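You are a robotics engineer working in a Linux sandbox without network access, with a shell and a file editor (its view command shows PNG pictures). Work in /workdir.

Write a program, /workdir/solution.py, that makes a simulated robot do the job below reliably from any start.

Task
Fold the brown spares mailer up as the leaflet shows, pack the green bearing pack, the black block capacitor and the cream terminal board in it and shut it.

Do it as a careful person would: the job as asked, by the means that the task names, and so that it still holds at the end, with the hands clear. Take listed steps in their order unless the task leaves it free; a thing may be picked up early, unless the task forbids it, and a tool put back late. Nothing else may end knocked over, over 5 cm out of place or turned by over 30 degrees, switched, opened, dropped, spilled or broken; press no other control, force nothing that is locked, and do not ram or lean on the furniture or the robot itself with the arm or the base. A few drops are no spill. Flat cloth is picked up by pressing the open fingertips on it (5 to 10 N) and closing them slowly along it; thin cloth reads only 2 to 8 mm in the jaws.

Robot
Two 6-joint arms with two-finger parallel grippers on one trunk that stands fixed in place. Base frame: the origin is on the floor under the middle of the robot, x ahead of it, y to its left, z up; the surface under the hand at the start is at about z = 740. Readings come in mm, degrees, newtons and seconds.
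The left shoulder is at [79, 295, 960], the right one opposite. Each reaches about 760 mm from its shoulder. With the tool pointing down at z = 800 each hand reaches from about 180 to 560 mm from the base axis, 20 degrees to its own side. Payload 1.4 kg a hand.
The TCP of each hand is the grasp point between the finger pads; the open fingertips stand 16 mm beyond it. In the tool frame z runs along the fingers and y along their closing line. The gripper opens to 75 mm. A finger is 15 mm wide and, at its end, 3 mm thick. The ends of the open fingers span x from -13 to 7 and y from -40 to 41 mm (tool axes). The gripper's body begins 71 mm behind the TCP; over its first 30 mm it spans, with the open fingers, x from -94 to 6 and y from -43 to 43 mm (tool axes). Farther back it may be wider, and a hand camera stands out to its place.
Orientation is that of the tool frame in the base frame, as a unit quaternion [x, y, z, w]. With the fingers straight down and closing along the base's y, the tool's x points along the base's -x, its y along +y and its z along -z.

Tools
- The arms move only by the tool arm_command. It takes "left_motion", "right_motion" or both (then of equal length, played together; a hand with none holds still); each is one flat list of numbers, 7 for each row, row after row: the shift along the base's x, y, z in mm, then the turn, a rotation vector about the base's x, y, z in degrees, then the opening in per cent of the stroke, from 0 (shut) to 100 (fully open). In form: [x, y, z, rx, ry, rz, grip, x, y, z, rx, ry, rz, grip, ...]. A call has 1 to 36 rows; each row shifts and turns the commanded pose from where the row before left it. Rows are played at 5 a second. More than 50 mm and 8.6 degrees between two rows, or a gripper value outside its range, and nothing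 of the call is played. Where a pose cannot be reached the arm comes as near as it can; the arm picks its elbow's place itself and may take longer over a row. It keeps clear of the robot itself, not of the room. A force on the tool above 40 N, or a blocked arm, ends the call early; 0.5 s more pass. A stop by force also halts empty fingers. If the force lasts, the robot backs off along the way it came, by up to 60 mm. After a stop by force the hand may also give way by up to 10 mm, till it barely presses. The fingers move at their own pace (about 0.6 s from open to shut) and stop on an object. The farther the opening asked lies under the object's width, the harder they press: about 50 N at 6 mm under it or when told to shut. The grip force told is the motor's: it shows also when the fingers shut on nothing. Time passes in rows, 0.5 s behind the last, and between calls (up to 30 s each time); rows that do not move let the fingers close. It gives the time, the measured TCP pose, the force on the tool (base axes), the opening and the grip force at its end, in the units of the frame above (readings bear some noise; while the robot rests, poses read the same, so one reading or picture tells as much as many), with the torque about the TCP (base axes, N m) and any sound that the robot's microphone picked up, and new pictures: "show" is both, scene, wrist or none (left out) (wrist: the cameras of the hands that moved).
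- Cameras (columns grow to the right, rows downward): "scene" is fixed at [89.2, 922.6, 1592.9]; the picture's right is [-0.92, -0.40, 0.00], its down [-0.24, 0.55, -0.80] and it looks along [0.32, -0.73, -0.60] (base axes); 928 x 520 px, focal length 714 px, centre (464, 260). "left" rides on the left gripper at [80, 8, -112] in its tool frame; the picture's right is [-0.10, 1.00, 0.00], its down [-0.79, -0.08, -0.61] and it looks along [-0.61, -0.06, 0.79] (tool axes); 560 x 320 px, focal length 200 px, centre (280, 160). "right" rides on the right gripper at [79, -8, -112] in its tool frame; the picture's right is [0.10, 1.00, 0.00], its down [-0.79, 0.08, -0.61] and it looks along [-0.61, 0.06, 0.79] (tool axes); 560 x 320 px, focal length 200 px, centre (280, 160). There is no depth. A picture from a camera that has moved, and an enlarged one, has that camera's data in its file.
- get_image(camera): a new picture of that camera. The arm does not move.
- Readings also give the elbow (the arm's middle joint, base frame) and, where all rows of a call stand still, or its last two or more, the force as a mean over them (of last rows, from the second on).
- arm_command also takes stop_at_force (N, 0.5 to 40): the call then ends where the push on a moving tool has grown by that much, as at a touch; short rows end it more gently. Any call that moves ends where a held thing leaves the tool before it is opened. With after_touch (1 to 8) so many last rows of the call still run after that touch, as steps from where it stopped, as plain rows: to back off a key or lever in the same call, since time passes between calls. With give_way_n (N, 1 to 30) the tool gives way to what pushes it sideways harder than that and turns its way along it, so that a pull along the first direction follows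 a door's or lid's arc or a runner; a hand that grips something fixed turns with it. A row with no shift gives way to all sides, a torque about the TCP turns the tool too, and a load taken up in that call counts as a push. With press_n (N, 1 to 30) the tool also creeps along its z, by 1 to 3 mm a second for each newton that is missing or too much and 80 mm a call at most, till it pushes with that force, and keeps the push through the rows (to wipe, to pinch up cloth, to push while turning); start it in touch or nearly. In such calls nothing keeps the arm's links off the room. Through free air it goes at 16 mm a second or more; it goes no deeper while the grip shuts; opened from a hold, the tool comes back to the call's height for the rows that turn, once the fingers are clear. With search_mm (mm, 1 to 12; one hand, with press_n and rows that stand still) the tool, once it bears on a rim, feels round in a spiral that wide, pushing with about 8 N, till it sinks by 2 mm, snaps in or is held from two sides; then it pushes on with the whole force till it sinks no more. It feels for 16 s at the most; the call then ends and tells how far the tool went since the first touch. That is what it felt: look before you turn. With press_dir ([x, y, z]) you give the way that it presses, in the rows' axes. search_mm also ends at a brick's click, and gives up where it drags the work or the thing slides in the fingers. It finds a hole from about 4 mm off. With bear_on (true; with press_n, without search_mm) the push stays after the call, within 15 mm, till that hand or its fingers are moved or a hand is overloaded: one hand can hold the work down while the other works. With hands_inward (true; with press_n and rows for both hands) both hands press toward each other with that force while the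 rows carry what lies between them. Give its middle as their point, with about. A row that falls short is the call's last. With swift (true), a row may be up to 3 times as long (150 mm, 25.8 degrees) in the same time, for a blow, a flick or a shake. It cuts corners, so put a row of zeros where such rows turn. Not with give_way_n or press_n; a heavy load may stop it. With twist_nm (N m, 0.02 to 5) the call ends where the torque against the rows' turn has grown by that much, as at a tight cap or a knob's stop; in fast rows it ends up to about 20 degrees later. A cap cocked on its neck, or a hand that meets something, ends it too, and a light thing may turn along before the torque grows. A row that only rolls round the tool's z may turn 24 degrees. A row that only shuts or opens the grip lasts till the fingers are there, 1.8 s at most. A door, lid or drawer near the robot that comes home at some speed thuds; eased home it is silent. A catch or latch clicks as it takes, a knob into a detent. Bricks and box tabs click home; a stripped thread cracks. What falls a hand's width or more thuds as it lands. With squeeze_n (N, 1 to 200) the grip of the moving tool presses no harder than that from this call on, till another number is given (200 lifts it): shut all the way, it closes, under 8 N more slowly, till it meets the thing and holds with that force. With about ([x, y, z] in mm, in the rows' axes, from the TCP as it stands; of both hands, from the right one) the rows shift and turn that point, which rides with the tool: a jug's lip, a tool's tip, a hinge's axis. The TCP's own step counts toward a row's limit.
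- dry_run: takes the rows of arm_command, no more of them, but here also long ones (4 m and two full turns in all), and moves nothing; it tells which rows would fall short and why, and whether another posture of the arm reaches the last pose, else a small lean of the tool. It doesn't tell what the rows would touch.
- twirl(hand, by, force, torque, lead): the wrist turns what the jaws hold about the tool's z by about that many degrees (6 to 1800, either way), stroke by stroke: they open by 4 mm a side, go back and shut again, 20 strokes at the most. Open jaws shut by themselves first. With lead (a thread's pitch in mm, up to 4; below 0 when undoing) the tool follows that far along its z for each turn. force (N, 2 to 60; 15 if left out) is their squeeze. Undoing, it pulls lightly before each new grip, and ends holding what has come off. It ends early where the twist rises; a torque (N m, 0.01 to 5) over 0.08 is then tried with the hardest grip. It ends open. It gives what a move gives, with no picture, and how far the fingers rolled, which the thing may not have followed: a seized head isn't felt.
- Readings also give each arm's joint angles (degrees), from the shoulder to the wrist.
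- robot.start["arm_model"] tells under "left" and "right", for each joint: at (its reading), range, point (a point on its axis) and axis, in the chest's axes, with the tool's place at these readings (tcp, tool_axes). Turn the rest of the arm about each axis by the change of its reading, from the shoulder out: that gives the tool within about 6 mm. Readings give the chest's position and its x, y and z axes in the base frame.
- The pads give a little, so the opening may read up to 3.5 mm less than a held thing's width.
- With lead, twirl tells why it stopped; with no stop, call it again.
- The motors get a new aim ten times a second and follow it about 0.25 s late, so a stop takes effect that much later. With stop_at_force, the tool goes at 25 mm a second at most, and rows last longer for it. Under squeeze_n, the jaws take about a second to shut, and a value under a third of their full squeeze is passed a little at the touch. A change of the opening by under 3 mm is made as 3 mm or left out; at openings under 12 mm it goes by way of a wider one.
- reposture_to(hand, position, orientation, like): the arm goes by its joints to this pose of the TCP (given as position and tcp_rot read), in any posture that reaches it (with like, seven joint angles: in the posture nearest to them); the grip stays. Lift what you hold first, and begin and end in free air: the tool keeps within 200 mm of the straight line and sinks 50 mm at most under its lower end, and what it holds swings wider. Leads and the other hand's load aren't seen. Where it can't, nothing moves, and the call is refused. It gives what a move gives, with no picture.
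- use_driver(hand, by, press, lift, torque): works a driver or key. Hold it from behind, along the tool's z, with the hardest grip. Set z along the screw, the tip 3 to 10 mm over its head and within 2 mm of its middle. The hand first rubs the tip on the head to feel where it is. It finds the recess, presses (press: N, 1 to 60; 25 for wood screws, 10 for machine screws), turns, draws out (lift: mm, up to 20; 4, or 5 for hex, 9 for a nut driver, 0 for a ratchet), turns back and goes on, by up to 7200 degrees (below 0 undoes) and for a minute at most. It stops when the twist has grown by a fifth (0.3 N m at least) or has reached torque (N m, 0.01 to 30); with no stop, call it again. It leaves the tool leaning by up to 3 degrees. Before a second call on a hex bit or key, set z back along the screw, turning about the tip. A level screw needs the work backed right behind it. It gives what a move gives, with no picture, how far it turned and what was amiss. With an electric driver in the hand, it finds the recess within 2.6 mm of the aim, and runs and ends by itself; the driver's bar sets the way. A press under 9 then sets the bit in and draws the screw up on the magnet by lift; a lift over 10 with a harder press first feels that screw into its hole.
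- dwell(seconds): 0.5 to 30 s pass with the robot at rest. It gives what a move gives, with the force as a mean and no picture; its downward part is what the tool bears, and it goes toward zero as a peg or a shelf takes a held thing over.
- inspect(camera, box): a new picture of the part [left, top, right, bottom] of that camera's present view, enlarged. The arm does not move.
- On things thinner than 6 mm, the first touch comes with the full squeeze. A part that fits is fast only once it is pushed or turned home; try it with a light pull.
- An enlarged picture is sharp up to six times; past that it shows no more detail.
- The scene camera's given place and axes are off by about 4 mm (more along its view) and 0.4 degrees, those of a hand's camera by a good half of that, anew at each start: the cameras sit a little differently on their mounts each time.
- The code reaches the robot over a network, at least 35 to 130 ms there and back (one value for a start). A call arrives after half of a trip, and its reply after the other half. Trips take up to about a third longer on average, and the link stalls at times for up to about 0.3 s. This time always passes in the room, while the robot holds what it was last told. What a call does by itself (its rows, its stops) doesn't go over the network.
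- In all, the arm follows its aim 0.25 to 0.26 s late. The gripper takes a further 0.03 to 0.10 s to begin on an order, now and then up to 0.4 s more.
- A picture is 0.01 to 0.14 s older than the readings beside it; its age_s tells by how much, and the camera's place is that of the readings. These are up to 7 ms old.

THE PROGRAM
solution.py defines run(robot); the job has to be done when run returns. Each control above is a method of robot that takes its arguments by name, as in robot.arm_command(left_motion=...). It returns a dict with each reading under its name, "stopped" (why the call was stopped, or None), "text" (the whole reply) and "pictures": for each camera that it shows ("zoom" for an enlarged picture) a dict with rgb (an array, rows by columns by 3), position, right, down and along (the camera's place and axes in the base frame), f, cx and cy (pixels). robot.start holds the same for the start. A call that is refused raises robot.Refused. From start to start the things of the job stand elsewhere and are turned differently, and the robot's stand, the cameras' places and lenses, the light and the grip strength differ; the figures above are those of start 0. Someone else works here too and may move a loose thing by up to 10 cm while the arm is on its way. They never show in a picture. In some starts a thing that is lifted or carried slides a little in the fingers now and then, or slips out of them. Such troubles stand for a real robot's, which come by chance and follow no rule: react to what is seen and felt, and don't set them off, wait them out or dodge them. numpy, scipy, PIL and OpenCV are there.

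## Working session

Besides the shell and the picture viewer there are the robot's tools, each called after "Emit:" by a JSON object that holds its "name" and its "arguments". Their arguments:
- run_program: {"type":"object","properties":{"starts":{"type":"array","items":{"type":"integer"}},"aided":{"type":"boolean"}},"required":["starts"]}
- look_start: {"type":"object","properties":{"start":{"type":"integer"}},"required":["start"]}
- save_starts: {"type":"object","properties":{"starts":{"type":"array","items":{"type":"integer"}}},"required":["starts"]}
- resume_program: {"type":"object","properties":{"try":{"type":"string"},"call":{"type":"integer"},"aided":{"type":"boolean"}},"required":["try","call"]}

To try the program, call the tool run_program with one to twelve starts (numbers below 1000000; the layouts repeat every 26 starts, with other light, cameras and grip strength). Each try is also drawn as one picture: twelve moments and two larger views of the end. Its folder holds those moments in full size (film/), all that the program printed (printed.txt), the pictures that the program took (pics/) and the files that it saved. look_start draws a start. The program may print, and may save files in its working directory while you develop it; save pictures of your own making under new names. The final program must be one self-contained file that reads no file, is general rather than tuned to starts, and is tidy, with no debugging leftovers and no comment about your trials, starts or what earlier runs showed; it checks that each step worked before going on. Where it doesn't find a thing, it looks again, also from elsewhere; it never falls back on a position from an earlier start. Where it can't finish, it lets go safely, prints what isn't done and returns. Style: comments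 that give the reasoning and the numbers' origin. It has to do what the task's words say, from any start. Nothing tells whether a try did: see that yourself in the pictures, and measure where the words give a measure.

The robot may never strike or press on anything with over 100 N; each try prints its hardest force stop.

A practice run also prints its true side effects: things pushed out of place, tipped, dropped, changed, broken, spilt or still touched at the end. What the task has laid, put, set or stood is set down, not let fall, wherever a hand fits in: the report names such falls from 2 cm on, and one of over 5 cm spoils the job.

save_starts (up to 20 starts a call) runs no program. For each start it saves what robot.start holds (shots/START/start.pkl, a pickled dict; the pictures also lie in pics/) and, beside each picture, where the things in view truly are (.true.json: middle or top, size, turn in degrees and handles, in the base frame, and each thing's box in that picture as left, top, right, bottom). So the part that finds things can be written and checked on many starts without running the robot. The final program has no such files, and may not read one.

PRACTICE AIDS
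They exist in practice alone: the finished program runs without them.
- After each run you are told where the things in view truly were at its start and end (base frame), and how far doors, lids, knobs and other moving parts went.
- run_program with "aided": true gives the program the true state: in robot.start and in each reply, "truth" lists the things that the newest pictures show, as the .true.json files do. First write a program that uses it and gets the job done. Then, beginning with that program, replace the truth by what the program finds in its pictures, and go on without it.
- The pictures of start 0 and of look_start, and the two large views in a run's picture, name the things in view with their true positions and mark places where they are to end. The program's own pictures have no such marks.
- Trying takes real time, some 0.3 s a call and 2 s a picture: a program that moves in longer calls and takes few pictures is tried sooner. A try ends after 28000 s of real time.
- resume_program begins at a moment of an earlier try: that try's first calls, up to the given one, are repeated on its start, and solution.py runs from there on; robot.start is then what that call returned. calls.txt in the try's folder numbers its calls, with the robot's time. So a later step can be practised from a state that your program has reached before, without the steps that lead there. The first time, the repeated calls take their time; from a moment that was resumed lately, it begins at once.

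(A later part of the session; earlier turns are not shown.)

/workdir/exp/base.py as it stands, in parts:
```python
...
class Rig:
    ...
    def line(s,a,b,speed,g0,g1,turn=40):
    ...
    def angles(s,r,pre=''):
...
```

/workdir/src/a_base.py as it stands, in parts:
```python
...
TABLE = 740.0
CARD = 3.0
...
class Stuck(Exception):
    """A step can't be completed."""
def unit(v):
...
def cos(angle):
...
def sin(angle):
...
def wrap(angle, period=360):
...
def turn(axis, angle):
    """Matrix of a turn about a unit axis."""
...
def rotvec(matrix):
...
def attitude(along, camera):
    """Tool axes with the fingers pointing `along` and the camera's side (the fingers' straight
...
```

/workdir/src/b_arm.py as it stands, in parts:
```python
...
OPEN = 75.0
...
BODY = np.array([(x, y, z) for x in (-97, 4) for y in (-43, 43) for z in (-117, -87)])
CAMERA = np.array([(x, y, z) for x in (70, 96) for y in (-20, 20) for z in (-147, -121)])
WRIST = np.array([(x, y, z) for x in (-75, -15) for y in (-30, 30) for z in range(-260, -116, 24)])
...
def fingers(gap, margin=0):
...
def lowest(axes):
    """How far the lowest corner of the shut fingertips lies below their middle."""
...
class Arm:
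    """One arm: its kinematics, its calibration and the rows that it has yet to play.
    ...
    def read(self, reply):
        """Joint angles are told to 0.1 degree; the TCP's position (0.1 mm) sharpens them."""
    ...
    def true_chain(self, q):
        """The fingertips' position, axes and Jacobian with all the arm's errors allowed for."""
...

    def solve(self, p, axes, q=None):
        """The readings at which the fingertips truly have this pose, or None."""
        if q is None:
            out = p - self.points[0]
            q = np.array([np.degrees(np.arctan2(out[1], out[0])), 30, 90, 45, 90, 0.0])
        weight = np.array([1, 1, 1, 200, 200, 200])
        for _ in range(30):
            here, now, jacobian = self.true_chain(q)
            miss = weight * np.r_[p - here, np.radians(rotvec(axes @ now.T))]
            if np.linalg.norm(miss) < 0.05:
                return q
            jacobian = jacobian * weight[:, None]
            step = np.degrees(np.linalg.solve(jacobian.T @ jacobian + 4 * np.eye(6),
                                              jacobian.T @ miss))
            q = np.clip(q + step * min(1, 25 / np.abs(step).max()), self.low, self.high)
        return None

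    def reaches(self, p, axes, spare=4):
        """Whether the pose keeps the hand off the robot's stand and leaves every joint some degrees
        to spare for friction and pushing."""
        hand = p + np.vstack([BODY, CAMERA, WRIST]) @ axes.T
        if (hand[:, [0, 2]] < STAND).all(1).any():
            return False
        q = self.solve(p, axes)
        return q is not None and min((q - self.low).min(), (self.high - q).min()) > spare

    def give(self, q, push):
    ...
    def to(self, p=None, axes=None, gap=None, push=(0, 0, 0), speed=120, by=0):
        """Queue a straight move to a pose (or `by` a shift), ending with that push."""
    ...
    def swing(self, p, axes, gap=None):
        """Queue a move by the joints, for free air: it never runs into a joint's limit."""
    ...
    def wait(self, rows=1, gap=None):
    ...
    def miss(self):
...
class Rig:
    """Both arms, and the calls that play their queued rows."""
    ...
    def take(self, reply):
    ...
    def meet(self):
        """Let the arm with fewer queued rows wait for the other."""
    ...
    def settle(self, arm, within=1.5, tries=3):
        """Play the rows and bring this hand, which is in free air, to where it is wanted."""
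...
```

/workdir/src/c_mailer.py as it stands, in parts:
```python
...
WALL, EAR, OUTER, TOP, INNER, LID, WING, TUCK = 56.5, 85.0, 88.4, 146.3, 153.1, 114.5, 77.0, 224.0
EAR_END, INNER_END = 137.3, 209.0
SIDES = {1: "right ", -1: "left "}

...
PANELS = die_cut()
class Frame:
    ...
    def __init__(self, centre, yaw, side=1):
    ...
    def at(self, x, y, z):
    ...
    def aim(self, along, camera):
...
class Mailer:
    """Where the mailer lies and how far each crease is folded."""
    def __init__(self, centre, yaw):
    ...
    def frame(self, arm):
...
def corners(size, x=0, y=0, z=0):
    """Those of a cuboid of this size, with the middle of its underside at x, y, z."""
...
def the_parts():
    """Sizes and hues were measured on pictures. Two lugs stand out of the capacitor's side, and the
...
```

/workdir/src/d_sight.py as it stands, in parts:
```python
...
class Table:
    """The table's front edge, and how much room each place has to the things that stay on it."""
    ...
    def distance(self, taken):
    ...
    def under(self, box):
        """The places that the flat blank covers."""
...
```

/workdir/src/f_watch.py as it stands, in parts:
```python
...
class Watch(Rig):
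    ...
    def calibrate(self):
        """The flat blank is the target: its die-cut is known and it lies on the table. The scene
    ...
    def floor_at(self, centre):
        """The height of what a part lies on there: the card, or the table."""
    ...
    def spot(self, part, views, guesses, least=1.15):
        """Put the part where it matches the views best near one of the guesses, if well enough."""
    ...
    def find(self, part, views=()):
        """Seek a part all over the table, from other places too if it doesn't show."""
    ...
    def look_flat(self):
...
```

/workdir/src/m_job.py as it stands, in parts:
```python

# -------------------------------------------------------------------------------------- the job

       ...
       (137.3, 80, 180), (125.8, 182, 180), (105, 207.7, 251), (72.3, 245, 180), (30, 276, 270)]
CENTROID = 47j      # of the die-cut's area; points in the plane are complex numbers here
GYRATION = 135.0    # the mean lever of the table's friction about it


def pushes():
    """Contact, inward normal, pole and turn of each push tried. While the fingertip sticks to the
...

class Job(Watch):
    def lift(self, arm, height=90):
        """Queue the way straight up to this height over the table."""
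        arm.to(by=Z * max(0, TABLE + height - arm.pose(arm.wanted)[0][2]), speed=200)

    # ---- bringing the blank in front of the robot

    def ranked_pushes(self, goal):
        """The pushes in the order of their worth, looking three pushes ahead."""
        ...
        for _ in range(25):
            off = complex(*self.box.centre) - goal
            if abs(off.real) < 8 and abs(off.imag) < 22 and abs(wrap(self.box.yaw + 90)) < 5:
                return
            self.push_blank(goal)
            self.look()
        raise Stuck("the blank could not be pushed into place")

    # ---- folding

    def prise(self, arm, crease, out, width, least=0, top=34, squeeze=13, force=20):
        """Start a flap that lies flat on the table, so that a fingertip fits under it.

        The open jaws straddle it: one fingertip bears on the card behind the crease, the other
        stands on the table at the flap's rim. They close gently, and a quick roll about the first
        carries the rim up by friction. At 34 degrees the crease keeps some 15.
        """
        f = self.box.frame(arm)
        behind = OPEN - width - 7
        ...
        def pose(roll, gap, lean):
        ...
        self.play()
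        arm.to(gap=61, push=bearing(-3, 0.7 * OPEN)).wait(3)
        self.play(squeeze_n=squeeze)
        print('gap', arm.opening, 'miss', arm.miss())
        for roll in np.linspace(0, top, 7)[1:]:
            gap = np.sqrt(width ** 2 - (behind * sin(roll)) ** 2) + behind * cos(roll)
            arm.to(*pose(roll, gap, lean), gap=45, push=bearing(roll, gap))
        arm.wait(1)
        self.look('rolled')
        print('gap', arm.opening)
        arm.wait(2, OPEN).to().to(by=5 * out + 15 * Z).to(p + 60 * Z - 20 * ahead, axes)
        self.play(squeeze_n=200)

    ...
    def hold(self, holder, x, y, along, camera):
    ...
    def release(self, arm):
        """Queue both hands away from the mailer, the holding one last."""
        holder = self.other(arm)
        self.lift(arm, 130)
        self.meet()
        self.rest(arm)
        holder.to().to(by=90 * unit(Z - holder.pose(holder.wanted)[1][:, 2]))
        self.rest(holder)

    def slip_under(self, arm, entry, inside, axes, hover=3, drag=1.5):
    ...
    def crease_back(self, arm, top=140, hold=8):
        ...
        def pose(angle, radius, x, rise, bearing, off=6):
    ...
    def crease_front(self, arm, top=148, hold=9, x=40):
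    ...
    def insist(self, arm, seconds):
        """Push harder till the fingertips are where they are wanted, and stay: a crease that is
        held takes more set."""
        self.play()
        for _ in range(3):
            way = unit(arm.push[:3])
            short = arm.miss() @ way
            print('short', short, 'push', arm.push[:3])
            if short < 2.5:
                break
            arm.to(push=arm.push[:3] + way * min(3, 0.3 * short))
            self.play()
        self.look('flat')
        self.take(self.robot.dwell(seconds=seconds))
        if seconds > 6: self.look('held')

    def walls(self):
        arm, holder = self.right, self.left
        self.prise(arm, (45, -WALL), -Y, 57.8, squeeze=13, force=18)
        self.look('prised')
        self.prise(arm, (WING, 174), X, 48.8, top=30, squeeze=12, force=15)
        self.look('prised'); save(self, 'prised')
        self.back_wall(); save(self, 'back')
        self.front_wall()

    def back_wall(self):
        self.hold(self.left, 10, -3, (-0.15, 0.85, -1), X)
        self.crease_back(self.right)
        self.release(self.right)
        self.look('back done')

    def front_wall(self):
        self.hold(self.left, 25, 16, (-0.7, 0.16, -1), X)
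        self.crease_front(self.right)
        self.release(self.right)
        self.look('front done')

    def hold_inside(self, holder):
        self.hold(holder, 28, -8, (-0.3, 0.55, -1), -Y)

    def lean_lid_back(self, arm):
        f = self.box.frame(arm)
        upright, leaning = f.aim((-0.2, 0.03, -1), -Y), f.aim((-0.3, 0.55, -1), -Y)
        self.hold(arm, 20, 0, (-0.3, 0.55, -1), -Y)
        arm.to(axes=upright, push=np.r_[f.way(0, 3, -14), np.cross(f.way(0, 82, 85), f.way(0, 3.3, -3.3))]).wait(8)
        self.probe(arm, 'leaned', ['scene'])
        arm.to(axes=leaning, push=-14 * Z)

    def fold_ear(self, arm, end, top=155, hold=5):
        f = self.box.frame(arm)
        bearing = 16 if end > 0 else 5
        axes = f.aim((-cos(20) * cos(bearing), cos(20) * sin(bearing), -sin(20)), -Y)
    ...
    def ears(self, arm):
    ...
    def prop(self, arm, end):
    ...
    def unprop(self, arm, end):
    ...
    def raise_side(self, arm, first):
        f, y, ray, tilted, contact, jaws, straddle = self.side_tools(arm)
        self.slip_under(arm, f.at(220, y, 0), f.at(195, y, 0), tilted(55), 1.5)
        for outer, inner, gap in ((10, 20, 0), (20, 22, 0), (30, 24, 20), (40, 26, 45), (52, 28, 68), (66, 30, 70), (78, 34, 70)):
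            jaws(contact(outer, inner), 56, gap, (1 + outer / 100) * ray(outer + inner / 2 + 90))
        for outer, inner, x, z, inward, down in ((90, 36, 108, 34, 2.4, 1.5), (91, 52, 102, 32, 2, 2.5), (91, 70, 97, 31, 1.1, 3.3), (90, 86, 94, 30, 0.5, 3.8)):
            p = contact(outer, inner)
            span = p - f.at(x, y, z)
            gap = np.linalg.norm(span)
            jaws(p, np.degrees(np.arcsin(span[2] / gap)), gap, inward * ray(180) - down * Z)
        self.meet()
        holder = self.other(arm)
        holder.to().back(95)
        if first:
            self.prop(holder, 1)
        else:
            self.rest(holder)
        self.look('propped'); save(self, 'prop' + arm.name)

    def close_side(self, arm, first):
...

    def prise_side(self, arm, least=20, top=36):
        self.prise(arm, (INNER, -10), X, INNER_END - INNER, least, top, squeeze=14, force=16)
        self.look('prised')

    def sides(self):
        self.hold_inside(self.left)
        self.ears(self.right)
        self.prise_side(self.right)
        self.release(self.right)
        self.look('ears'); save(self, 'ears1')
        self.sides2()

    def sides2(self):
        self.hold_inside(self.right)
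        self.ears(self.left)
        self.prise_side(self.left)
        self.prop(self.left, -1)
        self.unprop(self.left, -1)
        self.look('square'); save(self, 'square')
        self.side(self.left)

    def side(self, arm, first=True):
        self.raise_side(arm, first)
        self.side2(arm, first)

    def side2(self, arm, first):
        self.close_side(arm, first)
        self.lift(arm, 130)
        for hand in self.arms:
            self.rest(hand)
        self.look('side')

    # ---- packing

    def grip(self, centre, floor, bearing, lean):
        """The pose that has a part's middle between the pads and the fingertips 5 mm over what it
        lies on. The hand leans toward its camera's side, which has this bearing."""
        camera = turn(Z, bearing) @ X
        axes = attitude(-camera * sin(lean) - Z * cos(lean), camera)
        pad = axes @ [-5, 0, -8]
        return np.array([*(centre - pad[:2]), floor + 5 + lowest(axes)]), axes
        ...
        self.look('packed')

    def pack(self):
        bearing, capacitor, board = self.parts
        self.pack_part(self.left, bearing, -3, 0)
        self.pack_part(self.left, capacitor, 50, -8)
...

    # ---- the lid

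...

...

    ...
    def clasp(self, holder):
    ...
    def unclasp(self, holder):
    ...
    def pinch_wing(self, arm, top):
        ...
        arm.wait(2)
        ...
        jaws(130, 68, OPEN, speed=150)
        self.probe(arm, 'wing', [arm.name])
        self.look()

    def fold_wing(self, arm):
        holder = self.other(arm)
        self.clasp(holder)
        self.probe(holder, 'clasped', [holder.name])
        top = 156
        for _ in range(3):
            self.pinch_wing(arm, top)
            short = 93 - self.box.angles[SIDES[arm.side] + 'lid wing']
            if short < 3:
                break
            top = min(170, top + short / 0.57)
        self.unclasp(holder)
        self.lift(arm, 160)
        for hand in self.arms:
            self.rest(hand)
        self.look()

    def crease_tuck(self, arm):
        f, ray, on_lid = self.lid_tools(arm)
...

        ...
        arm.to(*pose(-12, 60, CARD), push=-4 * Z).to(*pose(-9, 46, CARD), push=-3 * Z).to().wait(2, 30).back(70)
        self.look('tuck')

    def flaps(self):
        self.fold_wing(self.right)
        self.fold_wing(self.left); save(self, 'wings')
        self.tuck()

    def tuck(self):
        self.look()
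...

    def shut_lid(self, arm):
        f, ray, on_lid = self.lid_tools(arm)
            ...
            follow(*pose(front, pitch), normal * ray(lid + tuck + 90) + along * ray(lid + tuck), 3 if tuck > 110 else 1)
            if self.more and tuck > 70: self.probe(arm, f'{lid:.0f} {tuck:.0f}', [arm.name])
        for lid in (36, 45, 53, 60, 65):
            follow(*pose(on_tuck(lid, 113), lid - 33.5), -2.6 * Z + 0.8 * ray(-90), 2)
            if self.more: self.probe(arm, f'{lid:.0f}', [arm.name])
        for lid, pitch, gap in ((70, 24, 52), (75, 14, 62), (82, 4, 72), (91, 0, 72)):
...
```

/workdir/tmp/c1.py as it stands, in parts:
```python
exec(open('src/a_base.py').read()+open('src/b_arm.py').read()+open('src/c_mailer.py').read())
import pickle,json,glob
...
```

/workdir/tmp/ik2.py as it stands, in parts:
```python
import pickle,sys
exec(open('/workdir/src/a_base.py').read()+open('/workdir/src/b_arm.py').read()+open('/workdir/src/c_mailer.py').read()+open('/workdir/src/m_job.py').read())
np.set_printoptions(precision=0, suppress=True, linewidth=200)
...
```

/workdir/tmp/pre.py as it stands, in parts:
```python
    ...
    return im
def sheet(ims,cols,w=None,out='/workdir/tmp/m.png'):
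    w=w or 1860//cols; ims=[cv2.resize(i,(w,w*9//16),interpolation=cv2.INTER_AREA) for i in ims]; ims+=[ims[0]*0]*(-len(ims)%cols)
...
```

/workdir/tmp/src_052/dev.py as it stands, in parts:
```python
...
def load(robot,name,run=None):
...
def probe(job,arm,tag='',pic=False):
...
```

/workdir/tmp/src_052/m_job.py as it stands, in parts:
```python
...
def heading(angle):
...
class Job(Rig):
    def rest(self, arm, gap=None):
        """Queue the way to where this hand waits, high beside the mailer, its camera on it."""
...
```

```bash
cd /workdir; python3 - <<'E'
s=open('src/m_job.py').read()
# ---- split into parts handling (g), placing (h) and folding (m)
a=s.index('class Job(Watch):'); b=s.index('    # ---- folding')
head=s[:a]; fold=s[b:]
pa=fold.index('    # ---- packing'); pb=fold.index('    # ---- the lid')
fold=fold[:pa]+fold[pb:]
open('src/m_job.py','w').write('''
# ---------------------------------------------------------------------------------------- folding


class Job(Placer):
'''+fold.replace('    # ---- folding\n\n',''))
open('src/g_parts.py','w').write('''
# ------------------------------------------------------------------------------ moving the parts

PACKING_LEAN = 20       # keeps the gripper's body off the lid while the fingers are in the box


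class Dropped(Stuck):
    pass


def grip_pose(centre, floor, bearing, lean):
    """The pose that has a part's middle between the pads and the fingertips 5 mm over what it lies
    on. The hand leans toward its camera's side, which has this bearing."""
    camera = turn(Z, bearing) @ X
    axes = attitude(-camera * sin(lean) - Z * cos(lean), camera)
    pad = axes @ [-5, 0, -8]
    return np.array([*(centre - pad[:2]), floor + 5 + lowest(axes)]), axes


def across_length(part):
    """The quarter turns from a part's yaw at which the jaws close along its length."""
    return range(4) if part.size[0] == part.size[1] else (1, 3)


class Handler(Watch):
    def lift(self, arm, height=90):
        """Queue the way straight up to this height over the table."""
        arm.to(by=Z * max(0, TABLE + height - arm.pose(arm.wanted)[0][2]), speed=200)

    def grips(self, arm, part, quarters, leans):
        """The reachable grips of a part as (bearing, lean). First come those that lean least, roll
        the wrist least and keep the open fingers away from the other parts."""
        found = []
        for bearing in part.yaw + 90 * np.array(quarters):
            for lean in leans:
                p, axes = grip_pose(part.centre, part.floor, bearing, lean)
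                if arm.reaches(p, axes) and arm.reaches(p + 50 * Z, axes):
                    tight = max(0, *(48 - np.linalg.norm(p[:2] + side * axes[:2, 1] - other.centre)
                                     for other in self.parts if other is not part for side in (-41, 41)))
                    found.append((lean + abs(arm.solve(p, axes)[5]) / 10 + 4 * tight, bearing, lean))
                    break
        return [grip[1:] for grip in sorted(found)]

    def close_up(self, arm, part):
        """Measure a part with the camera of the hand that hovers over it."""
        view = self.view(arm.name, corners((130, 130, 25), *part.centre, part.floor))
        return self.spot(part, [view], [part.centre])

    def pick(self, arm, part, quarters, leans):
        """Take up a part. Gives the grip's bearing and lean, the part's width in the jaws and how
        far toward the camera's side it lies off the pads, or None if no such grip is in reach."""
        for _ in range(5):
            if not (grips := self.grips(arm, part, quarters, leans)):
                return None
            hover, axes = grip_pose(part.centre, part.floor, *grips[0])
            arm.swing(hover + 50 * Z, axes, OPEN).wait(2)
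            self.play()
            if not self.close_up(arm, part):
                self.lift(arm, 150)
                self.find(part)
                continue
            near = [grip for grip in self.grips(arm, part, quarters, leans)
                    if abs(wrap(grip[0] - grips[0][0])) < 25]
            if not near or np.linalg.norm(part.centre - hover[:2]) > 25:
                continue
            bearing, lean = near[0]
            p, axes = grip_pose(part.centre, part.floor, bearing, lean)
            arm.to(p + 27 * Z, axes)
            self.settle(arm, 2)
            arm.to(p, speed=60)
            self.settle(arm, 2.5, 1)
            print('   grip miss', arm.miss(), 'lean', lean)
            off = arm.miss() @ turn(Z, bearing) @ X
            if arm.miss()[2] > -7:      # else a fingertip stands on something
                arm.wait(4, 0)
                self.play()
                # Across the capacitor the fingers fit between its lugs, 9 mm in.
                width = part.size[int(abs(sin(bearing - part.yaw)) < 0.7)]
                print('   opening', arm.opening, width)
                if -14 < arm.opening - width < 4:
                    width = arm.opening + 1.5
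                    arm.to(by=32 * Z, speed=80)
                    return bearing, lean, width, off
            arm.wait(3, OPEN).to(by=50 * Z)
        raise Stuck(f"the {part.name} could not be picked up")

    def set_down(self, arm, p, axes, width, slide=0):
        """Lower the held part till it bears on what is under it, slide it along and let go."""
        self.play()
        if arm.opening < width - 8:
            raise Dropped("a part slipped from the fingers")
        arm.to(p + 7 * Z, axes, speed=70)
        self.settle(arm, 2, 2)
        arm.to(p - Z, speed=30).to(push=-2 * Z)
        if np.any(slide):
            arm.to(by=slide, push=1.2 * unit(slide) - Z, speed=25)
        arm.wait(1).to().wait(2, width + 9)

    def shift_part(self, arm, part, costs):
        """Lay a part at the cheapest of the table's places that this hand reaches, if it can be
        turned so that it can later be packed from there."""
        if not (held := self.pick(arm, part, range(4), range(10, 56, 5))):
            raise Stuck(f"the {part.name} is out of reach")
        taken, lean, width, _ = held
        laid = copy.copy(part)
        laid.floor, options = TABLE, []
        for cell in np.argsort(costs, axis=None)[:400:20]:
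            laid.centre = self.table.grid.reshape(-1, 3)[cell, :2]
            inward = np.angle(complex(*(arm.points[0][:2] - laid.centre)), deg=True)
            for bearing in inward + np.array([0, 22, -22, 45, -45, 70, -70]):
                p, axes = grip_pose(laid.centre, TABLE, bearing, lean)
                if arm.reaches(p, axes) and arm.reaches(p + 50 * Z, axes):
                    laid.yaw = part.yaw + bearing - taken
                    packable = any(arm.reaches(*grip_pose(laid.centre, TABLE, laid.yaw + 90 * quarter, PACKING_LEAN), 10)
                                   for quarter in across_length(part))
                    options.append((not packable, len(options), p, axes, laid.centre, laid.yaw))
            if options:
                break
        else:
            options = [(True, 0, *grip_pose(part.centre, part.floor, taken, lean), part.centre, part.yaw)]
        _, _, p, axes, part.centre, part.yaw = min(options)
        part.floor = self.floor_at(part.centre)
        arm.swing(p + 35 * Z, axes)
        self.set_down(arm, p, axes, width)
        arm.to(by=50 * Z, gap=min(OPEN, width + 20)).wait(2)
        self.play()
        if not self.close_up(arm, part):
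            self.lift(arm, 150)
            self.find(part)

    def parking_costs(self, arm, part, goal):
        """How ill each place on the table suits a part while the mailer is placed and folded."""
        table, places = self.table, self.table.places
        centroids = np.linspace(complex(*self.box.centre) + heading(self.box.yaw) * CENTROID,
                                goal + heading(-90) * CENTROID, 5)
        ahead, aside = (places - goal).real, (places - goal).imag * -arm.side
        reach = np.abs(places - complex(*arm.points[0][:2]))
        lacks = [(8, 48 - table.room), (8, table.edge + 40 - places.real), (8, 255 - places.real),
                 (5, 50 - table.distance(table.under(self.box))),
                 (1, 280 - np.abs(places[..., None] - centroids).min(2)),
                 (3, np.minimum(KEEP_OUT(ahead) - aside, 150)),
                 (1, reach - 500), (5, reach - 590), (5, 230 - reach)]
        lacks += [(5, 85 - np.abs(places - complex(*other.centre)))
                  for other in self.parts if other is not part]
        return sum(weight * np.maximum(lack, 0) for weight, lack in lacks)

    def hand_for(self, part):
        """The hand on the part's side, unless only the other one reaches it."""
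        near = self.left if part.centre[1] > 0 else self.right
        return near if self.grips(near, part, range(4), range(10, 56, 5)) else self.other(near)

    def park(self, goal):
        """Move the parts off the blank and out of the way of its turning and folding."""
        for _ in range(7):
            gains = []
            for part in self.parts:
                arm = self.hand_for(part)
                costs = self.parking_costs(arm, part, goal)
                now = self.table.at(costs, complex(*part.centre))
                costs = costs + 0.05 * np.abs(self.table.places - complex(*part.centre))
                gains.append((now - costs.min(), arm, part, costs))
            gain, arm, part, costs = max(gains, key=lambda option: option[0])
            print('   gains', [round(g[0]) for g in gains], 'best', round(costs.min()))
            if gain < 30:
                return
            self.rest(self.other(arm))
            try:
                self.shift_part(arm, part, costs)
            except Dropped:
                self.lift(arm, 150)
                self.find(part)
            self.lift(arm, 110)

    def pack_part(self, arm, part, x, slide):
        f = self.box.frame(arm)
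        outward = self.box.yaw + (0 if arm.side > 0 else 180)
        if not (held := self.pick(arm, part, across_length(part), [PACKING_LEAN])):
            self.shift_part(arm, part, np.abs(self.table.places - complex(*f.at(200, 10, 0)[:2])))
            held = self.pick(arm, part, across_length(part), [PACKING_LEAN])
        _, _, width, off = held
        p, axes = grip_pose(f.at(x - off, -3, 0)[:2], TABLE + CARD, outward, PACKING_LEAN)
        here = f.axes.T @ (arm.pose(arm.wanted)[0] - f.origin)
        arm.to(f.at(max(here[0], 200), here[1], here[2])).swing(f.at(190, -12, here[2]), axes)
        arm.to(f.at(150, -12, 82)).to(p + f.way(0, -5, 72))
        self.settle(arm, 3, 2)
        self.set_down(arm, p, axes, width, f.way(slide, 0, 0))
        arm.to(by=f.way(0, -3, 75), speed=80).wait(2)
        self.play()
        part.centre, part.floor = f.at(x + slide, -3, 0)[:2], TABLE + CARD
        self.close_up(arm, part)
        self.look()

    def pack(self):
        bearing, capacitor, board = self.parts
        self.pack_part(self.left, bearing, -3, 0)
        self.pack_part(self.left, capacitor, 50, -8)
        self.pack_part(self.right, board, 54, -8)
''')
head=head.replace("# -------------------------------------------------------------------------------------- the job","# ------------------------------------------------------- bringing the blank in front of the robot")
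head=head.replace('''CENTROID = 47j      # of the die-cut's area; points in the plane are complex numbers here
GYRATION = 135.0    # the mean lever of the table's friction about it
''','''GYRATION = 135.0    # the mean lever of the table's friction about the centroid
HOME = 405          # both hands reach all of the mailer with the middle of its base at this x
OUTLINE = np.array([complex(*corner[:2]) for *_, outline in PANELS.values() for corner in outline])
''')
open('src/h_place.py','w').write(head+'''class Placer(Handler):
    def flat_goal(self):
        """The place nearest to HOME where the flat blank stays off the leaflet and other things."""
        goals = (np.arange(345, HOME + 1, 5)[:, None] + 1j * np.arange(-20, 21, 10)).ravel()
        room = self.table.at(self.table.room, goals[:, None] + heading(-90) * OUTLINE).min(1)
        return goals[np.argmax(10 * np.minimum(room, 14) + goals.real - np.abs(goals.imag))]

    def room(self):
        """The table's room with the parts counted as things in the way."""
        return np.min([self.table.room] + [np.abs(self.table.places - complex(*part.centre)) - 33
                                           for part in self.parts], axis=0)

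    def ranked_pushes(self, goal):
        """The pushes in the order of their worth, looking three pushes ahead."""
        contact, normal, pole, angle = pushes()
        feet = np.array([complex(*arm.points[0][:2]) for arm in self.arms])
        edge, room = self.table.edge, self.room()
        centre, yaw = np.array([complex(*self.box.centre)]), np.array([heading(self.box.yaw)])
        start = centre + yaw * CENTROID
        first, total = np.arange(len(pole))[None], 0
        for weight in (1, 1.5, 2):
            centre, yaw = centre[:, None], yaw[:, None]
            path = [centre + yaw * (pole + (contact - pole) * np.exp(1j * angle * part))
                    for part in (0, 0.5, 1)]
            entry = self.table.at(room, path[0] - 18 * yaw * normal)
            poses = [(centre + yaw * pole * (1 - np.exp(1j * angle * part)), yaw * np.exp(1j * angle * part))
                     for part in (0.5, 1)]
            centre, yaw = poses[1]
            middle = centre + yaw * CENTROID
            span = np.abs(np.array(path)[..., None] - feet)
            fine = ((np.real(path).min(0) > max(edge + 15, 235)) & (entry > 14)
                    & ((span.max(0) < 570) & (span.min(0) > 230)).any(-1)
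                    & (middle.real > min(edge + 70, start.real))
                    & (middle.real < max(goal.real + 90, start.real))
                    & (np.abs(middle.imag) < max(70, np.abs(start.imag))))
            off = middle - goal - heading(-90) * CENTROID
            cost = np.sqrt(off.real ** 2 + 0.3 * off.imag ** 2 + (150 * np.angle(yaw * 1j)) ** 2)
            total = np.where(fine, total + weight * np.maximum(cost, 4), np.inf).ravel()
            best = np.argsort(total)[:4000]
            for place, way in poses:
                rim = place.ravel()[best, None] + way.ravel()[best, None] * OUTLINE
                total[best] += 8 * np.maximum(10 - self.table.at(room, rim), 0).sum(1)
            best = best[np.argsort(total[best])][:4000 if weight == 2 else 250]
            first, total = np.broadcast_to(first, fine.shape).ravel()[best, None], total[best, None]
            centre, yaw = centre.ravel()[best], yaw.ravel()[best]
        return list(dict.fromkeys(first[np.isfinite(total)]))

    def push_blank(self, goal):
        """One push at the rim, with the shut fingertips sliding on the table."""
        centre, yaw = complex(*self.box.centre), heading(self.box.yaw)
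        for index in self.ranked_pushes(goal)[:40]:
            contact, normal, pole, angle = (column[index] for column in pushes())
            track = [contact - 18 * normal] + [pole + (contact - 4 * normal - pole) * np.exp(1j * a)
                                               for a in np.linspace(0, angle, 5)]
            track = [np.array([p.real, p.imag, TABLE]) for p in centre + yaw * np.array(track)]
            for lean, roll in ((5, 0), (15, 0), (25, 0), (35, 0), (5, 70), (5, -70), (15, 70), (15, -70)):
                for arm in sorted(self.arms, key=lambda a: np.linalg.norm(a.points[0] - track[3])):
                    out = unit((track[3] - arm.points[0]) * [1, 1, 0])
                    axes = attitude(out * sin(lean) - Z * cos(lean), turn(Z, roll) @ -out)
                    if all(arm.reaches(p, axes) for p in (track[0], track[5], track[3],
                                                         track[0] + 60 * Z, track[5] + 90 * Z)):
                        print('   push',arm.name,contact,lean,roll,'-> %.0f %.0f %.0f'%((q:=centre+yaw*pole*(1-np.exp(1j*angle))).real,q.imag,self.box.yaw+np.degrees(angle))); self.predicted=q,self.box.yaw+np.degrees(angle)
                        return self.slide_tip(arm, [p + lowest(axes) * Z for p in track], axes)
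        raise Stuck("no hand reaches a rim of the blank to push it into place")

    def slide_tip(self, arm, track, axes):
        arm.swing(track[0] + 60 * Z, axes, gap=0).to(track[0] + 8 * Z)
        self.settle(arm, 3)
        arm.to(track[0], speed=40).to(push=-6 * Z)
        for a, b in zip(track, track[1:]):
            arm.to(b, push=-6 * Z + 5 * unit(b - a), speed=70)
        arm.wait(1).to(push=-4 * Z).to(by=3 * Z - 3 * unit(track[-1] - track[-2]))
        self.lift(arm)

    def place_blank(self, goal):
        """Turn the front wall toward the robot, where both hands reach all of the mailer."""
        for _ in range(25):
            self.look_flat()
            off = complex(*self.box.centre) - goal
            if abs(off.real) < 8 and abs(off.imag) < 22 and abs(wrap(self.box.yaw + 90)) < 5:
                return
            self.push_blank(goal)
        raise Stuck("the blank could not be pushed into place")

    def set_out(self):
        views = self.calibrate()
        for part in self.parts:
            self.find(part, views)
        self.table = Table(views, self.box, self.parts)
        goal = self.flat_goal()
        print('edge', self.table.edge, 'goal', goal)
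        self.park(goal)
        self.place_blank(goal)
''')
s=open('src/c_mailer.py').read()
s=s.replace('''SIDES = {1''','''CENTROID = 47j      # of its area
SIDES = {1''')
open('src/c_mailer.py','w').write(s)
s=open('src/m_job.py').read()
a=s.index('    def walls(self):'); b=s.index('    def hold_inside')
s=s[:a]+'''    def walls(self):
        self.prise(self.right, (45, -WALL), -Y, 57.8, squeeze=13, force=18)
        self.look({"front wall": 15})
        self.prise(self.right, (WING, 174), X, 48.8, top=30, squeeze=12, force=15)
        self.look({"right lid wing": 15}); save(self, 'prised')
        self.back_wall(); save(self, 'back')
        if self.box.centre[0] < HOME - 8:
            self.tow(self.left)
        self.front_wall(); save(self, 'walls')

    def back_wall(self):
        self.hold(self.left, 10, -3, (-0.15, 0.85, -1), X)
        self.crease_back(self.right)
        self.release(self.right)
        self.look({"back wall": 82, "lid": 0, "right lid wing": 15})

    def tow(self, arm):
        """Draw the mailer away from the robot by the foot of its back wall."""
        f = self.box.frame(arm)
        axes = f.aim((-0.15, 0.85, -1), X)
        start = f.at(0, 25, CARD + 6) + lowest(axes) * Z
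        arm.swing(start + f.way(0, -25, 70), axes, 0).to(start)
        self.settle(arm, 2)
        arm.to(f.at(0, 50, CARD + 6) + lowest(axes) * Z, speed=50)
        arm.to(by=(HOME + 3 - self.box.centre[0]) * X, push=X, speed=50).wait(1)
        arm.to(by=f.way(0, -15, 8)).to(by=f.way(0, -35, 75))
        self.look()

    def front_wall(self):
        self.hold(self.left, 25, 16, (-0.7, 0.16, -1), X)
        self.crease_front(self.right)
        self.release(self.right)
        self.look({"front wall": 86})

'''+s[b:]
a=s.index('    def prise_side('); b=s.index('    # ---- the lid')
s=s[:a]+'''    def prise_side(self, arm, least=20, top=36):
        self.prise(arm, (INNER, -10), X, INNER_END - INNER, least, top, squeeze=14, force=16)

    def ready_side(self, arm):
        side = SIDES[arm.side]
        self.hold_inside(self.other(arm))
        self.ears(arm)
        self.prise_side(arm)
        if arm is self.left:
            self.prop(arm, -1)
            self.unprop(arm, -1)
        self.release(arm)
        self.look({side + "front ear": 86, side + "back ear": 86, side + "inner wall": 13})

    def sides(self):
        self.ready_side(self.right); save(self, 'ears1')
        self.ready_side(self.left); save(self, 'ears2')
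        self.hold_inside(self.right)
        self.side(self.left); save(self, 's1')
        self.lean_lid_back(self.left)
        self.side(self.right, False); save(self, 's2')

    def side(self, arm, first=True):
        side = SIDES[arm.side]
        self.raise_side(arm, first)
        self.close_side(arm, first)
        self.lift(arm, 130)
        self.look({side + "outer wall": 90, side + "wall top": 85, side + "inner wall": 95})

'''+s[b:]
# looks in mid-step become plain plays with a probe
for tag in ("'rolled'","'under'","'flat'"):
    s=s.replace(f"self.look({tag})",f"self.probe(arm, {tag})")
s=s.replace("        if seconds > 6: self.look('held')\n","")
s=s.replace("        self.look('propped'); save(self, 'prop' + arm.name)\n","        self.probe(arm, 'propped')\n")
s=s.replace('''        self.probe(arm, 'wing', [arm.name])
        self.look()
''','')
a=s.index('    def fold_wing('); b=s.index('    def crease_tuck')
s=s[:a]+'''    def fold_wing(self, arm):
        holder, wing = self.other(arm), SIDES[arm.side] + "lid wing"
        top = 156
        for _ in range(3):
            self.clasp(holder)
            self.pinch_wing(arm, top)
            self.meet()
            self.unclasp(holder)
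            self.lift(arm, 160)
            self.look({wing: 93})
            short = 93 - self.box.angles[wing]
            if short < 3:
                break
            top = min(170, top + short / 0.57)

'''+s[b:]
s=s.replace("        self.look('tuck')\n","        self.look({'tuck': 53})\n")
a=s.index('    def flaps('); b=s.index('    def shut_lid')
s=s[:a]+'''    def flaps(self):
        self.fold_wing(self.right)
        self.fold_wing(self.left); save(self, 'wings')
        self.crease_tuck(self.left); save(self, 'flaps')

'''+s[b:]
s=s.replace('''        self.rest(arm)
        self.look('released')
        self.take(self.robot.dwell(seconds=10))
        self.look('later')''','''        self.look({'lid': 90, 'tuck': 90})''')
s=s.replace("if self.more and tuck > 70: self.probe(arm, f'{lid:.0f} {tuck:.0f}', [arm.name])","if tuck > 110: self.probe(arm, f'{lid:.0f} {tuck:.0f}', [arm.name])")
s=s.replace("if self.more: self.probe(arm, f'{lid:.0f}', [arm.name])","if lid in (65, 82): self.probe(arm, f'{lid:.0f}', [arm.name])")
open('src/m_job.py','w').write(s)
E
grep -n "self.look\|save(" src/m_job.py | head -40
cat > tmp/ghost.py <<'E'
# kinematics-only stand-in: the arms are where they are wanted
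exec(open('/workdir/tmp/pre.py').read())
import io,contextlib
START=pickle.load(open('/workdir/shots/3/start.pkl','rb'))
def save(*a): pass
class G:
    start=START
    def dwell(s,seconds): return None
_step=Arm.step
def step(a,q,push): _step(a,q,push); a.trace.append((a.job.stage,a.wanted.copy(),a.gap))
Arm.step=step
def play(job,**k):
    for a in job.arms: job.rows+=len(a.rows); a.rows=[]; a.q=a.told=a.wanted; a.opening=max(a.gap,job.held)
    job.reply={'text':'click click'}
def look(job,exp={}):
    for a in job.arms: job.rest(a)
    job.play(); job.box.angles|=exp
Job.play=play; Job.take=lambda j,r:None; Job.probe=lambda j,*a:j.play(); Job.look=look; Arm.learn_friction=lambda a:None
def ghost(centre,yaw,cal=None):
    job=Job.__new__(Job); Rig.__init__(job,G()); job.parts=the_parts(); job.box=Mailer(centre,yaw); job.stage=''; job.rows=0; job.held=0
    for a in job.arms:
        a.trace=[]; a.job=job; a.tilt=np.array([0,-1.])
        if cal: a.offset,a.shift=cal(a)
    job.look(); return job
def cloud(gap):
    F=np.vstack(fingers(gap)); return np.vstack([F,BODY*[1,40/43,1],CAMERA,WRIST])
def quiet(f,*a):
    with contextlib.redirect_stdout(io.StringIO()): return f(*a)
def stages(j):
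    R,L=j.right,j.left
    def pf(): j.prise(R,(45,-WALL),-Y,57.8,squeeze=13,force=18); j.look()
    def pw(): j.prise(R,(WING,174),X,48.8,top=30,squeeze=12,force=15); j.look()
    def s1(): j.hold_inside(R); j.side(L)
    def s2(): j.lean_lid_back(L); j.side(R,False); j.box.angles['lid']=-12
    return [('prisef',pf),('prisew',pw),('back',j.back_wall),('front',j.front_wall),('readyR',lambda:j.ready_side(R)),('readyL',lambda:j.ready_side(L)),('s1',s1),('s2',s2),
            ('wingR',lambda:j.fold_wing(R)),('wingL',lambda:j.fold_wing(L)),('tuck',lambda:j.crease_tuck(L)),('lid',lambda:j.shut_lid(R))]
E
cat > tmp/g1.py <<'E'
exec(open('/workdir/tmp/ghost.py').read())
j=ghost((405,0),-90); t=time.time()
for n,f in stages(j): j.stage=n; quiet(f)
print(time.time()-t,j.rows)
im=np.zeros((700,1000,3),np.uint8); rng=np.random.default_rng(1); col={n:tuple(int(c) for c in rng.integers(60,255,3)) for n,_ in stages(j)}
for a in j.arms:
    for st,q,gap in a.trace:
        p,ax=a.pose(q); P=p+cloud(gap)@ax.T
        if st and P[:,2].min()<TABLE+30:
            for x,y,z in P[P[:,2]<TABLE+30]: cv2.circle(im,(int(500-y),int(800-x)),2,col[st],-1)
    for st,_ in stages(j):
        Q=[(q,g) for s,q,g in a.trace if s==st]
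        if not Q: continue
        PP=np.vstack([(lambda p,ax:p+cloud(g)@ax.T)(*a.pose(q)) for q,g in Q]); low=PP[PP[:,2]<880]; Qa=np.array([q for q,g in Q])
        if len(low): print(a.name,st,'min x under 880: %.0f'%low[:,0].min(),'max x %.0f'%low[:,0].max(),'margin',np.minimum(Qa-a.low,a.high-Qa).min(0).round())
for i,(n,c) in enumerate(col.items()): cv2.putText(im,n,(5,20+20*i),0,.6,c,2)
for *_,o in PANELS.values(): cv2.polylines(im,[np.int32([(500+x,800-405-y) for x,y,z in o])],True,(90,90,90))
for y in(-375,-320,320,375): cv2.line(im,(500+y,0),(500+y,700),(60,60,60))
cv2.imwrite('tmp/m.png',im)
E
OMP_NUM_THREADS=1 timeout 550 python3 tmp/g1.py
```

```text
148:        self.look({"front wall": 15})
150:        self.look({"right lid wing": 15}); save(self, 'prised')
151:        self.back_wall(); save(self, 'back')
154:        self.front_wall(); save(self, 'walls')
160:        self.look({"back wall": 82, "lid": 0, "right lid wing": 15})
172:        self.look()
178:        self.look({"front wall": 86})
316:        self.look({side + "front ear": 86, side + "back ear": 86, side + "inner wall": 13})
319:        self.ready_side(self.right); save(self, 'ears1')
320:        self.ready_side(self.left); save(self, 'ears2')
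322:        self.side(self.left); save(self, 's1')
324:        self.side(self.right, False); save(self, 's2')
331:        self.look({side + "outer wall": 90, side + "wall top": 85, side + "inner wall": 95})
400:            self.look({wing: 93})
427:        self.look({'tuck': 53})
431:        self.fold_wing(self.left); save(self, 'wings')
432:        self.crease_tuck(self.left); save(self, 'flaps')
479:        self.look({'lid': 90, 'tuck': 90})
4.966158628463745 1320
left back min x under 880: 252 max x 416 margin [114.  74.  56.  11.  58.  72.]
left front min x under 880: 361 max x 452 margin [140.  78.  62.  11.  61.  59.]
left readyR min x under 880: 233 max x 449 margin [134.  78.  52.  11.  74.  76.]
left readyL min x under 880: 184 max x 570 margin [134.  57.  19.  11.  17.  66.]
left s1 min x under 880: 208 max x 463 margin [129.  74.  34.  11.  31.  74.]
left s2 min x under 880: 229 max x 499 margin [134.  65.  48.  11.  74.  76.]
left wingR min x under 880: 209 max x 386 margin [129.  78.  42.  11.  62.  80.]
left wingL min x under 880: 375 max x 545 margin [144.  71.  57.  11.  14.  54.]
right prisef min x under 880: 256 max x 441 margin [125.  53.  59.   8.  59.  59.]
right prisew min x under 880: 395 max x 618 margin [138.  44.  40.  11.  46.  80.]
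right back min x under 880: 336 max x 629 margin [145.  48.  59.  11.  18.  80.]
right front min x under 880: 182 max x 388 margin [109.  78.  23.  11.  67.  61.]
right readyR min x under 880: 208 max x 570 margin [134.  57.  39.  11.  17.  66.]
right readyL min x under 880: 233 max x 449 margin [134.  78.  52.  11.  74.  76.]
right s1 min x under 880: 221 max x 593 margin [134.  51.  45.  11.  21.  76.]
right s2 min x under 880: 208 max x 463 margin [129.  74.  34.  11.  31.  74.]
right wingR min x under 880: 375 max x 545 margin [144.  71.  57.  11.  14.  54.]
right wingL min x under 880: 209 max x 386 margin [129.  78.  42.  11.  62.  80.]
right lid min x under 880: 288 max x 432 margin [122.  78.  50.  11.  70.  60.]
```

View /workdir/tmp/m.png

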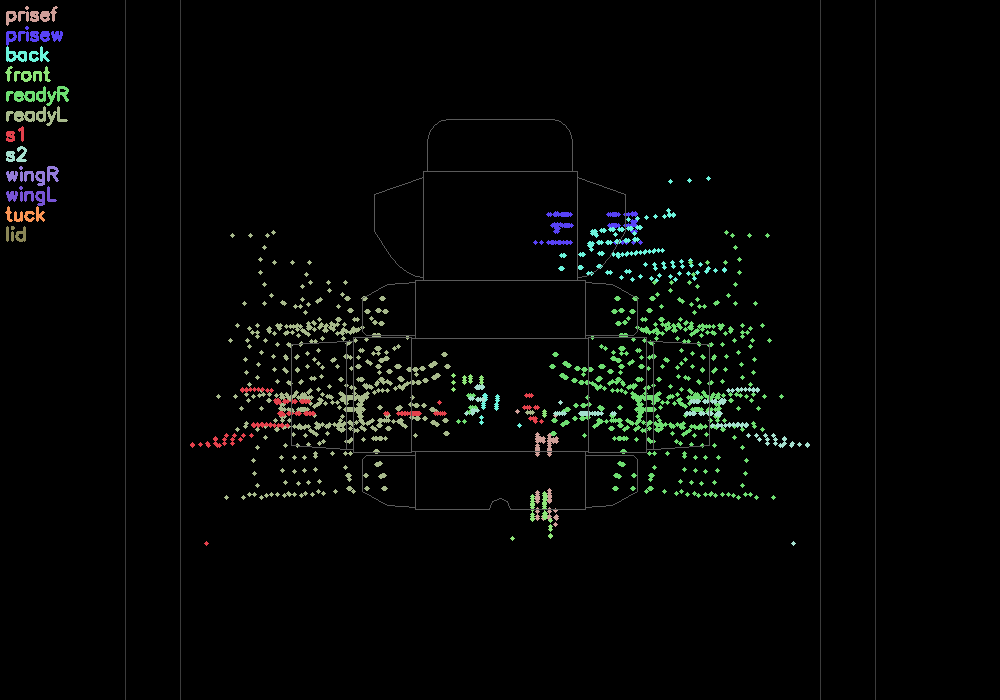

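```bash
cd /workdir; python3 - <<'E'
s=open('src/g_parts.py').read()
s=s.replace('''        ahead, aside = (places - goal).real, (places - goal).imag * -arm.side
''','''        # How far to the side the hands pass low over the table while they fold, with a part's radius.
        swept = np.interp(places.real - HOME, [40, 70, 195, 225, 265, 300], [355, 330, 330, 265, 265, 150])
''').replace("(3, np.minimum(KEEP_OUT(ahead) - aside, 150))","(3, swept + (places - goal).imag * arm.side)")
s=s.replace('''PACKING_LEAN = 20 ''','''HOME = 412              # both hands reach all of the mailer with the middle of its base at this x
PACKING_LEAN = 20 ''')
open('src/g_parts.py','w').write(s)
s=open('src/h_place.py').read()
s=s.replace("HOME = 405          # both hands reach all of the mailer with the middle of its base at this x\n","").replace("np.arange(345, HOME + 1, 5)","np.arange(HOME, 340, -5)")
open('src/h_place.py','w').write(s)
E
cat > tmp/g2.py <<'E'
exec(open('/workdir/tmp/ghost.py').read())
rng=np.random.default_rng(int(sys.argv[1]))
for x in eval(sys.argv[2]):
    fails={}; M={}
    for k in range(6):
        y=rng.choice([-25,25]); yaw=-90+rng.choice([-6,6])
        j=ghost((x,y),yaw,lambda a:(rng.normal(0,2.5,6),rng.normal(0,10,3)))
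        for n,f in stages(j):
            j.stage=n
            try: quiet(f)
            except OutOfReach as e: fails[n]=fails.get(n,0)+1; j.look()
        for a in j.arms:
            for st,q,g in a.trace:
                m=np.minimum(q-a.low,a.high-q); 
                if m.min()<M.get(st,(3,))[0]: M[st]=(round(m.min(),1),int(m.argmin()))
    print(x,'fails',fails,'tight',{k:(float(v[0]),v[1]) for k,v in M.items()},flush=True)
E
(OMP_NUM_THREADS=1 timeout 550 python3 tmp/g2.py 1 "(390,420,450,490)" > tmp/o1 &  OMP_NUM_THREADS=1 timeout 550 python3 tmp/g2.py 2 "(405,435,470,350)" > tmp/o2; wait); cat tmp/o1 tmp/o2
```

```text
390 fails {'back': 1} tight {'': (2.5, 3), 'back': (2.7, 3)}
420 fails {'wingL': 1, 'back': 3, 's1': 2, 'wingR': 1, 'prisew': 2} tight {'': (2.5, 3), 's1': (0.1, 3)}
450 fails {'prisew': 3, 'lid': 3, 'wingL': 2} tight {'': (2.5, 3)}
490 fails {'prisew': 6, 'wingL': 4, 'lid': 4, 's2': 2, 'back': 2} tight {'': (2.5, 3)}
405 fails {'back': 2, 's1': 1} tight {'': (2.5, 3), 'back': (3.0, 3)}
435 fails {'back': 2, 's1': 2, 'prisew': 3, 'wingL': 2, 'lid': 2} tight {'': (2.5, 3), 'wingR': (0.4, 3)}
470 fails {'prisew': 6, 'wingL': 4, 'lid': 6, 'back': 2, 's1': 2, 'wingR': 2} tight {'': (2.5, 3), 's1': (1.4, 3)}
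350 fails {} tight {'': (2.5, 3), 'readyR': (2.7, 3), 'readyL': (2.1, 2)}
```

```bash
cd /workdir; python3 - <<'E'
s=open('src/b_arm.py').read()
a=s.index('    def solve(self'); b=s.index('    def reaches(')
s=s[:a]+'''    def solve(self, p, axes, q=None, spare=2, lax=12):
        """The posture in which the fingertips truly have this pose, or None. Every joint keeps some
        degrees to spare for friction and pushing; to that end the hand may lean by `lax` degrees."""
        if q is None:
            out = p - self.points[0]
            q = np.array([np.degrees(np.arctan2(out[1], out[0])), 30, 90, 45, 90, 0.0])
        low, high, weight = self.low + spare, self.high - spare, np.repeat([1, 25], 3)
        for _ in range(30):
            here, now, jacobian = self.true_chain(q)
            miss = np.r_[p - here, np.radians(rotvec(axes @ now.T))]
            jacobian, free = jacobian * weight[:, None], np.ones(6, bool)
            for _ in range(2):
                usable = jacobian * free
                step = np.degrees(np.linalg.solve(usable.T @ usable + np.eye(6), usable.T @ (weight * miss)))
                free &= ~((q <= low) & (step < 0) | (q >= high) & (step > 0))
            if np.abs(step).max() < 0.02:
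                break
            q = np.clip(q + step * min(1, 25 / np.abs(step).max()), low, high)
        self.worst = max(getattr(self, 'worst', 0), np.degrees(np.linalg.norm(miss[3:])) * (lax > 1))
        return q if np.linalg.norm(miss[:3]) < 1 and np.degrees(np.linalg.norm(miss[3:])) < lax else None

'''+s[b:]
s=s.replace('''        q = self.solve(p, axes)
        return q is not None and min((q - self.low).min(), (self.high - q).min()) > spare
''','''        return self.solve(p, axes, spare=spare, lax=0.5) is not None
''')
s=s.replace('''        """Whether the pose keeps the hand off the robot's stand and leaves every joint some degrees
        to spare for friction and pushing."""
''','''        """Whether the hand takes just this pose with ease, and is clear of the robot's stand in it."""
''')
open('src/b_arm.py','w').write(s)
E
cat > tmp/g2.py <<'E'
exec(open('/workdir/tmp/ghost.py').read())
rng=np.random.default_rng(int(sys.argv[1]))
for x in eval(sys.argv[2]):
    fails={}; M={}; t=time.time()
    for k in range(6):
        y=rng.choice([-25,25]); yaw=-90+rng.choice([-6,6])
        j=ghost((x,y),yaw,lambda a:(rng.normal(0,2.5,6),rng.normal(0,10,3)))
        for n,f in stages(j):
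            j.stage=n; j.left.worst=j.right.worst=0
            try: quiet(f)
            except OutOfReach as e: fails[n]=fails.get(n,[])+[str(e)[4:]]; j.look()
            M[n]=M.get(n,[])+[round(max(j.left.worst,j.right.worst))]
    print(x,'fails',fails,'lean',{k:sorted(v)[-3:] for k,v in M.items() if max(v)>0},round(time.time()-t),flush=True)
E
(OMP_NUM_THREADS=1 timeout 550 python3 tmp/g2.py 1 "(390,420,450,490)" > tmp/o1 &  OMP_NUM_THREADS=1 timeout 550 python3 tmp/g2.py 2 "(405,435,470,350)" > tmp/o2; wait); cat tmp/o1 tmp/o2
```

```text
390 fails {} lean {'prisew': [0, 0, 1], 'back': [0, 0, 1]} 60
420 fails {'back': ["right hand can't reach [ 524. -107.  829.]", "right hand can't reach [518. -31. 805.]", "right hand can't reach [518. -31. 805.]"], 's1': ["right hand can't reach [511. -32. 782.]"]} lean {'back': [1, 1, 5], 's1': [0, 5, 5], 'wingL': [0, 0, 2]} 55
450 fails {'prisew': ["right hand can't reach [614. -78. 762.]", "right hand can't reach [614. -80. 760.]", "right hand can't reach [614. -80. 760.]"], 'lid': ["right hand can't reach [551.  11. 970.]", "right hand can't reach [551.  11. 970.]"]} lean {'prisew': [0, 1, 1], 'lid': [0, 1, 1]} 51
490 fails {'prisew': ["right hand can't reach [654. -83. 755.]", "right hand can't reach [ 654. -128.  762.]", "right hand can't reach [654. -83. 755.]", "right hand can't reach [654. -82. 758.]", "right hand can't reach [ 654. -130.  760.]", "right hand can't reach [654. -84. 752.]"], 'wingL': ["left hand can't reach [618. 170. 859.]", "left hand can't reach [618. 170. 859.]", "left hand can't reach [618. 170. 859.]", "left hand can't reach [618. 170. 859.]"], 'lid': ["right hand can't reach [591.  11. 970.]", "right hand can't reach [591.  11. 970.]", "right hand can't reach [591.  11. 970.]", "right hand can't reach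 [591.  11. 970.]"], 's2': ["left hand can't reach [492.  -5. 746.]", "left hand can't reach [492.  -5. 746.]"], 'back': ["right hand can't reach [ 574. -100.  805.]"]} lean {'prisew': [5, 10, 10], 'back': [0, 0, 1], 's2': [0, 1, 1], 'wingL': [4, 5, 6], 'lid': [1, 2, 4]} 48
405 fails {} lean {'back': [0, 1, 2], 's1': [0, 0, 1]} 57
435 fails {'back': ["right hand can't reach [ 539. -107.  829.]", "right hand can't reach [551. -27. 792.]"], 's1': ["right hand can't reach [ 547. -179.  800.]", "right hand can't reach [526. -32. 782.]"], 'prisew': ["right hand can't reach [599. -80. 760.]"], 'lid': ["right hand can't reach [536.  11. 970.]", "right hand can't reach [537.  32. 970.]"]} lean {'back': [0, 2, 3], 's1': [0, 5, 7], 'wingL': [0, 0, 1], 'lid': [0, 1, 1]} 55
470 fails {'prisew': ["right hand can't reach [634. -80. 760.]", "right hand can't reach [ 634. -128.  762.]", "right hand can't reach [652. -92. 762.]", "right hand can't reach [634. -80. 760.]", "right hand can't reach [634. -83. 755.]", "right hand can't reach [652. -44. 760.]"], 'wingL': ["left hand can't reach [598. 170. 859.]", "left hand can't reach [598. 120. 859.]", "left hand can't reach [598. 170. 859.]", "left hand can't reach [598. 170. 859.]"], 'lid': ["right hand can't reach [571.  11. 970.]", "right hand can't reach [571. -39. 970.]", "right hand can't reach [572. -18. 970.]", "right hand can't reach [571.  11. 970.]", "right hand can't reach [571.  11. 970.]", "right hand can't reach [572.  32. 970.]"], 'back': ["right hand can't reach [ 611. -103.  802.]", "right hand can't reach [611. -53. 802.]"], 's1': ["right hand can't reach [ 582. -179.  800.]", "right hand can't reach [ 582. -129.  800.]"], 'wingR': ["right hand can't reach [ 598. -120.  859.]"]} lean {'prisew': [1, 1, 1], 'back': [0, 1,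 2], 's1': [0, 1, 2], 'wingR': [0, 1, 1], 'wingL': [2, 3, 3], 'lid': [1, 1, 1]} 48
350 fails {} lean {} 55
```

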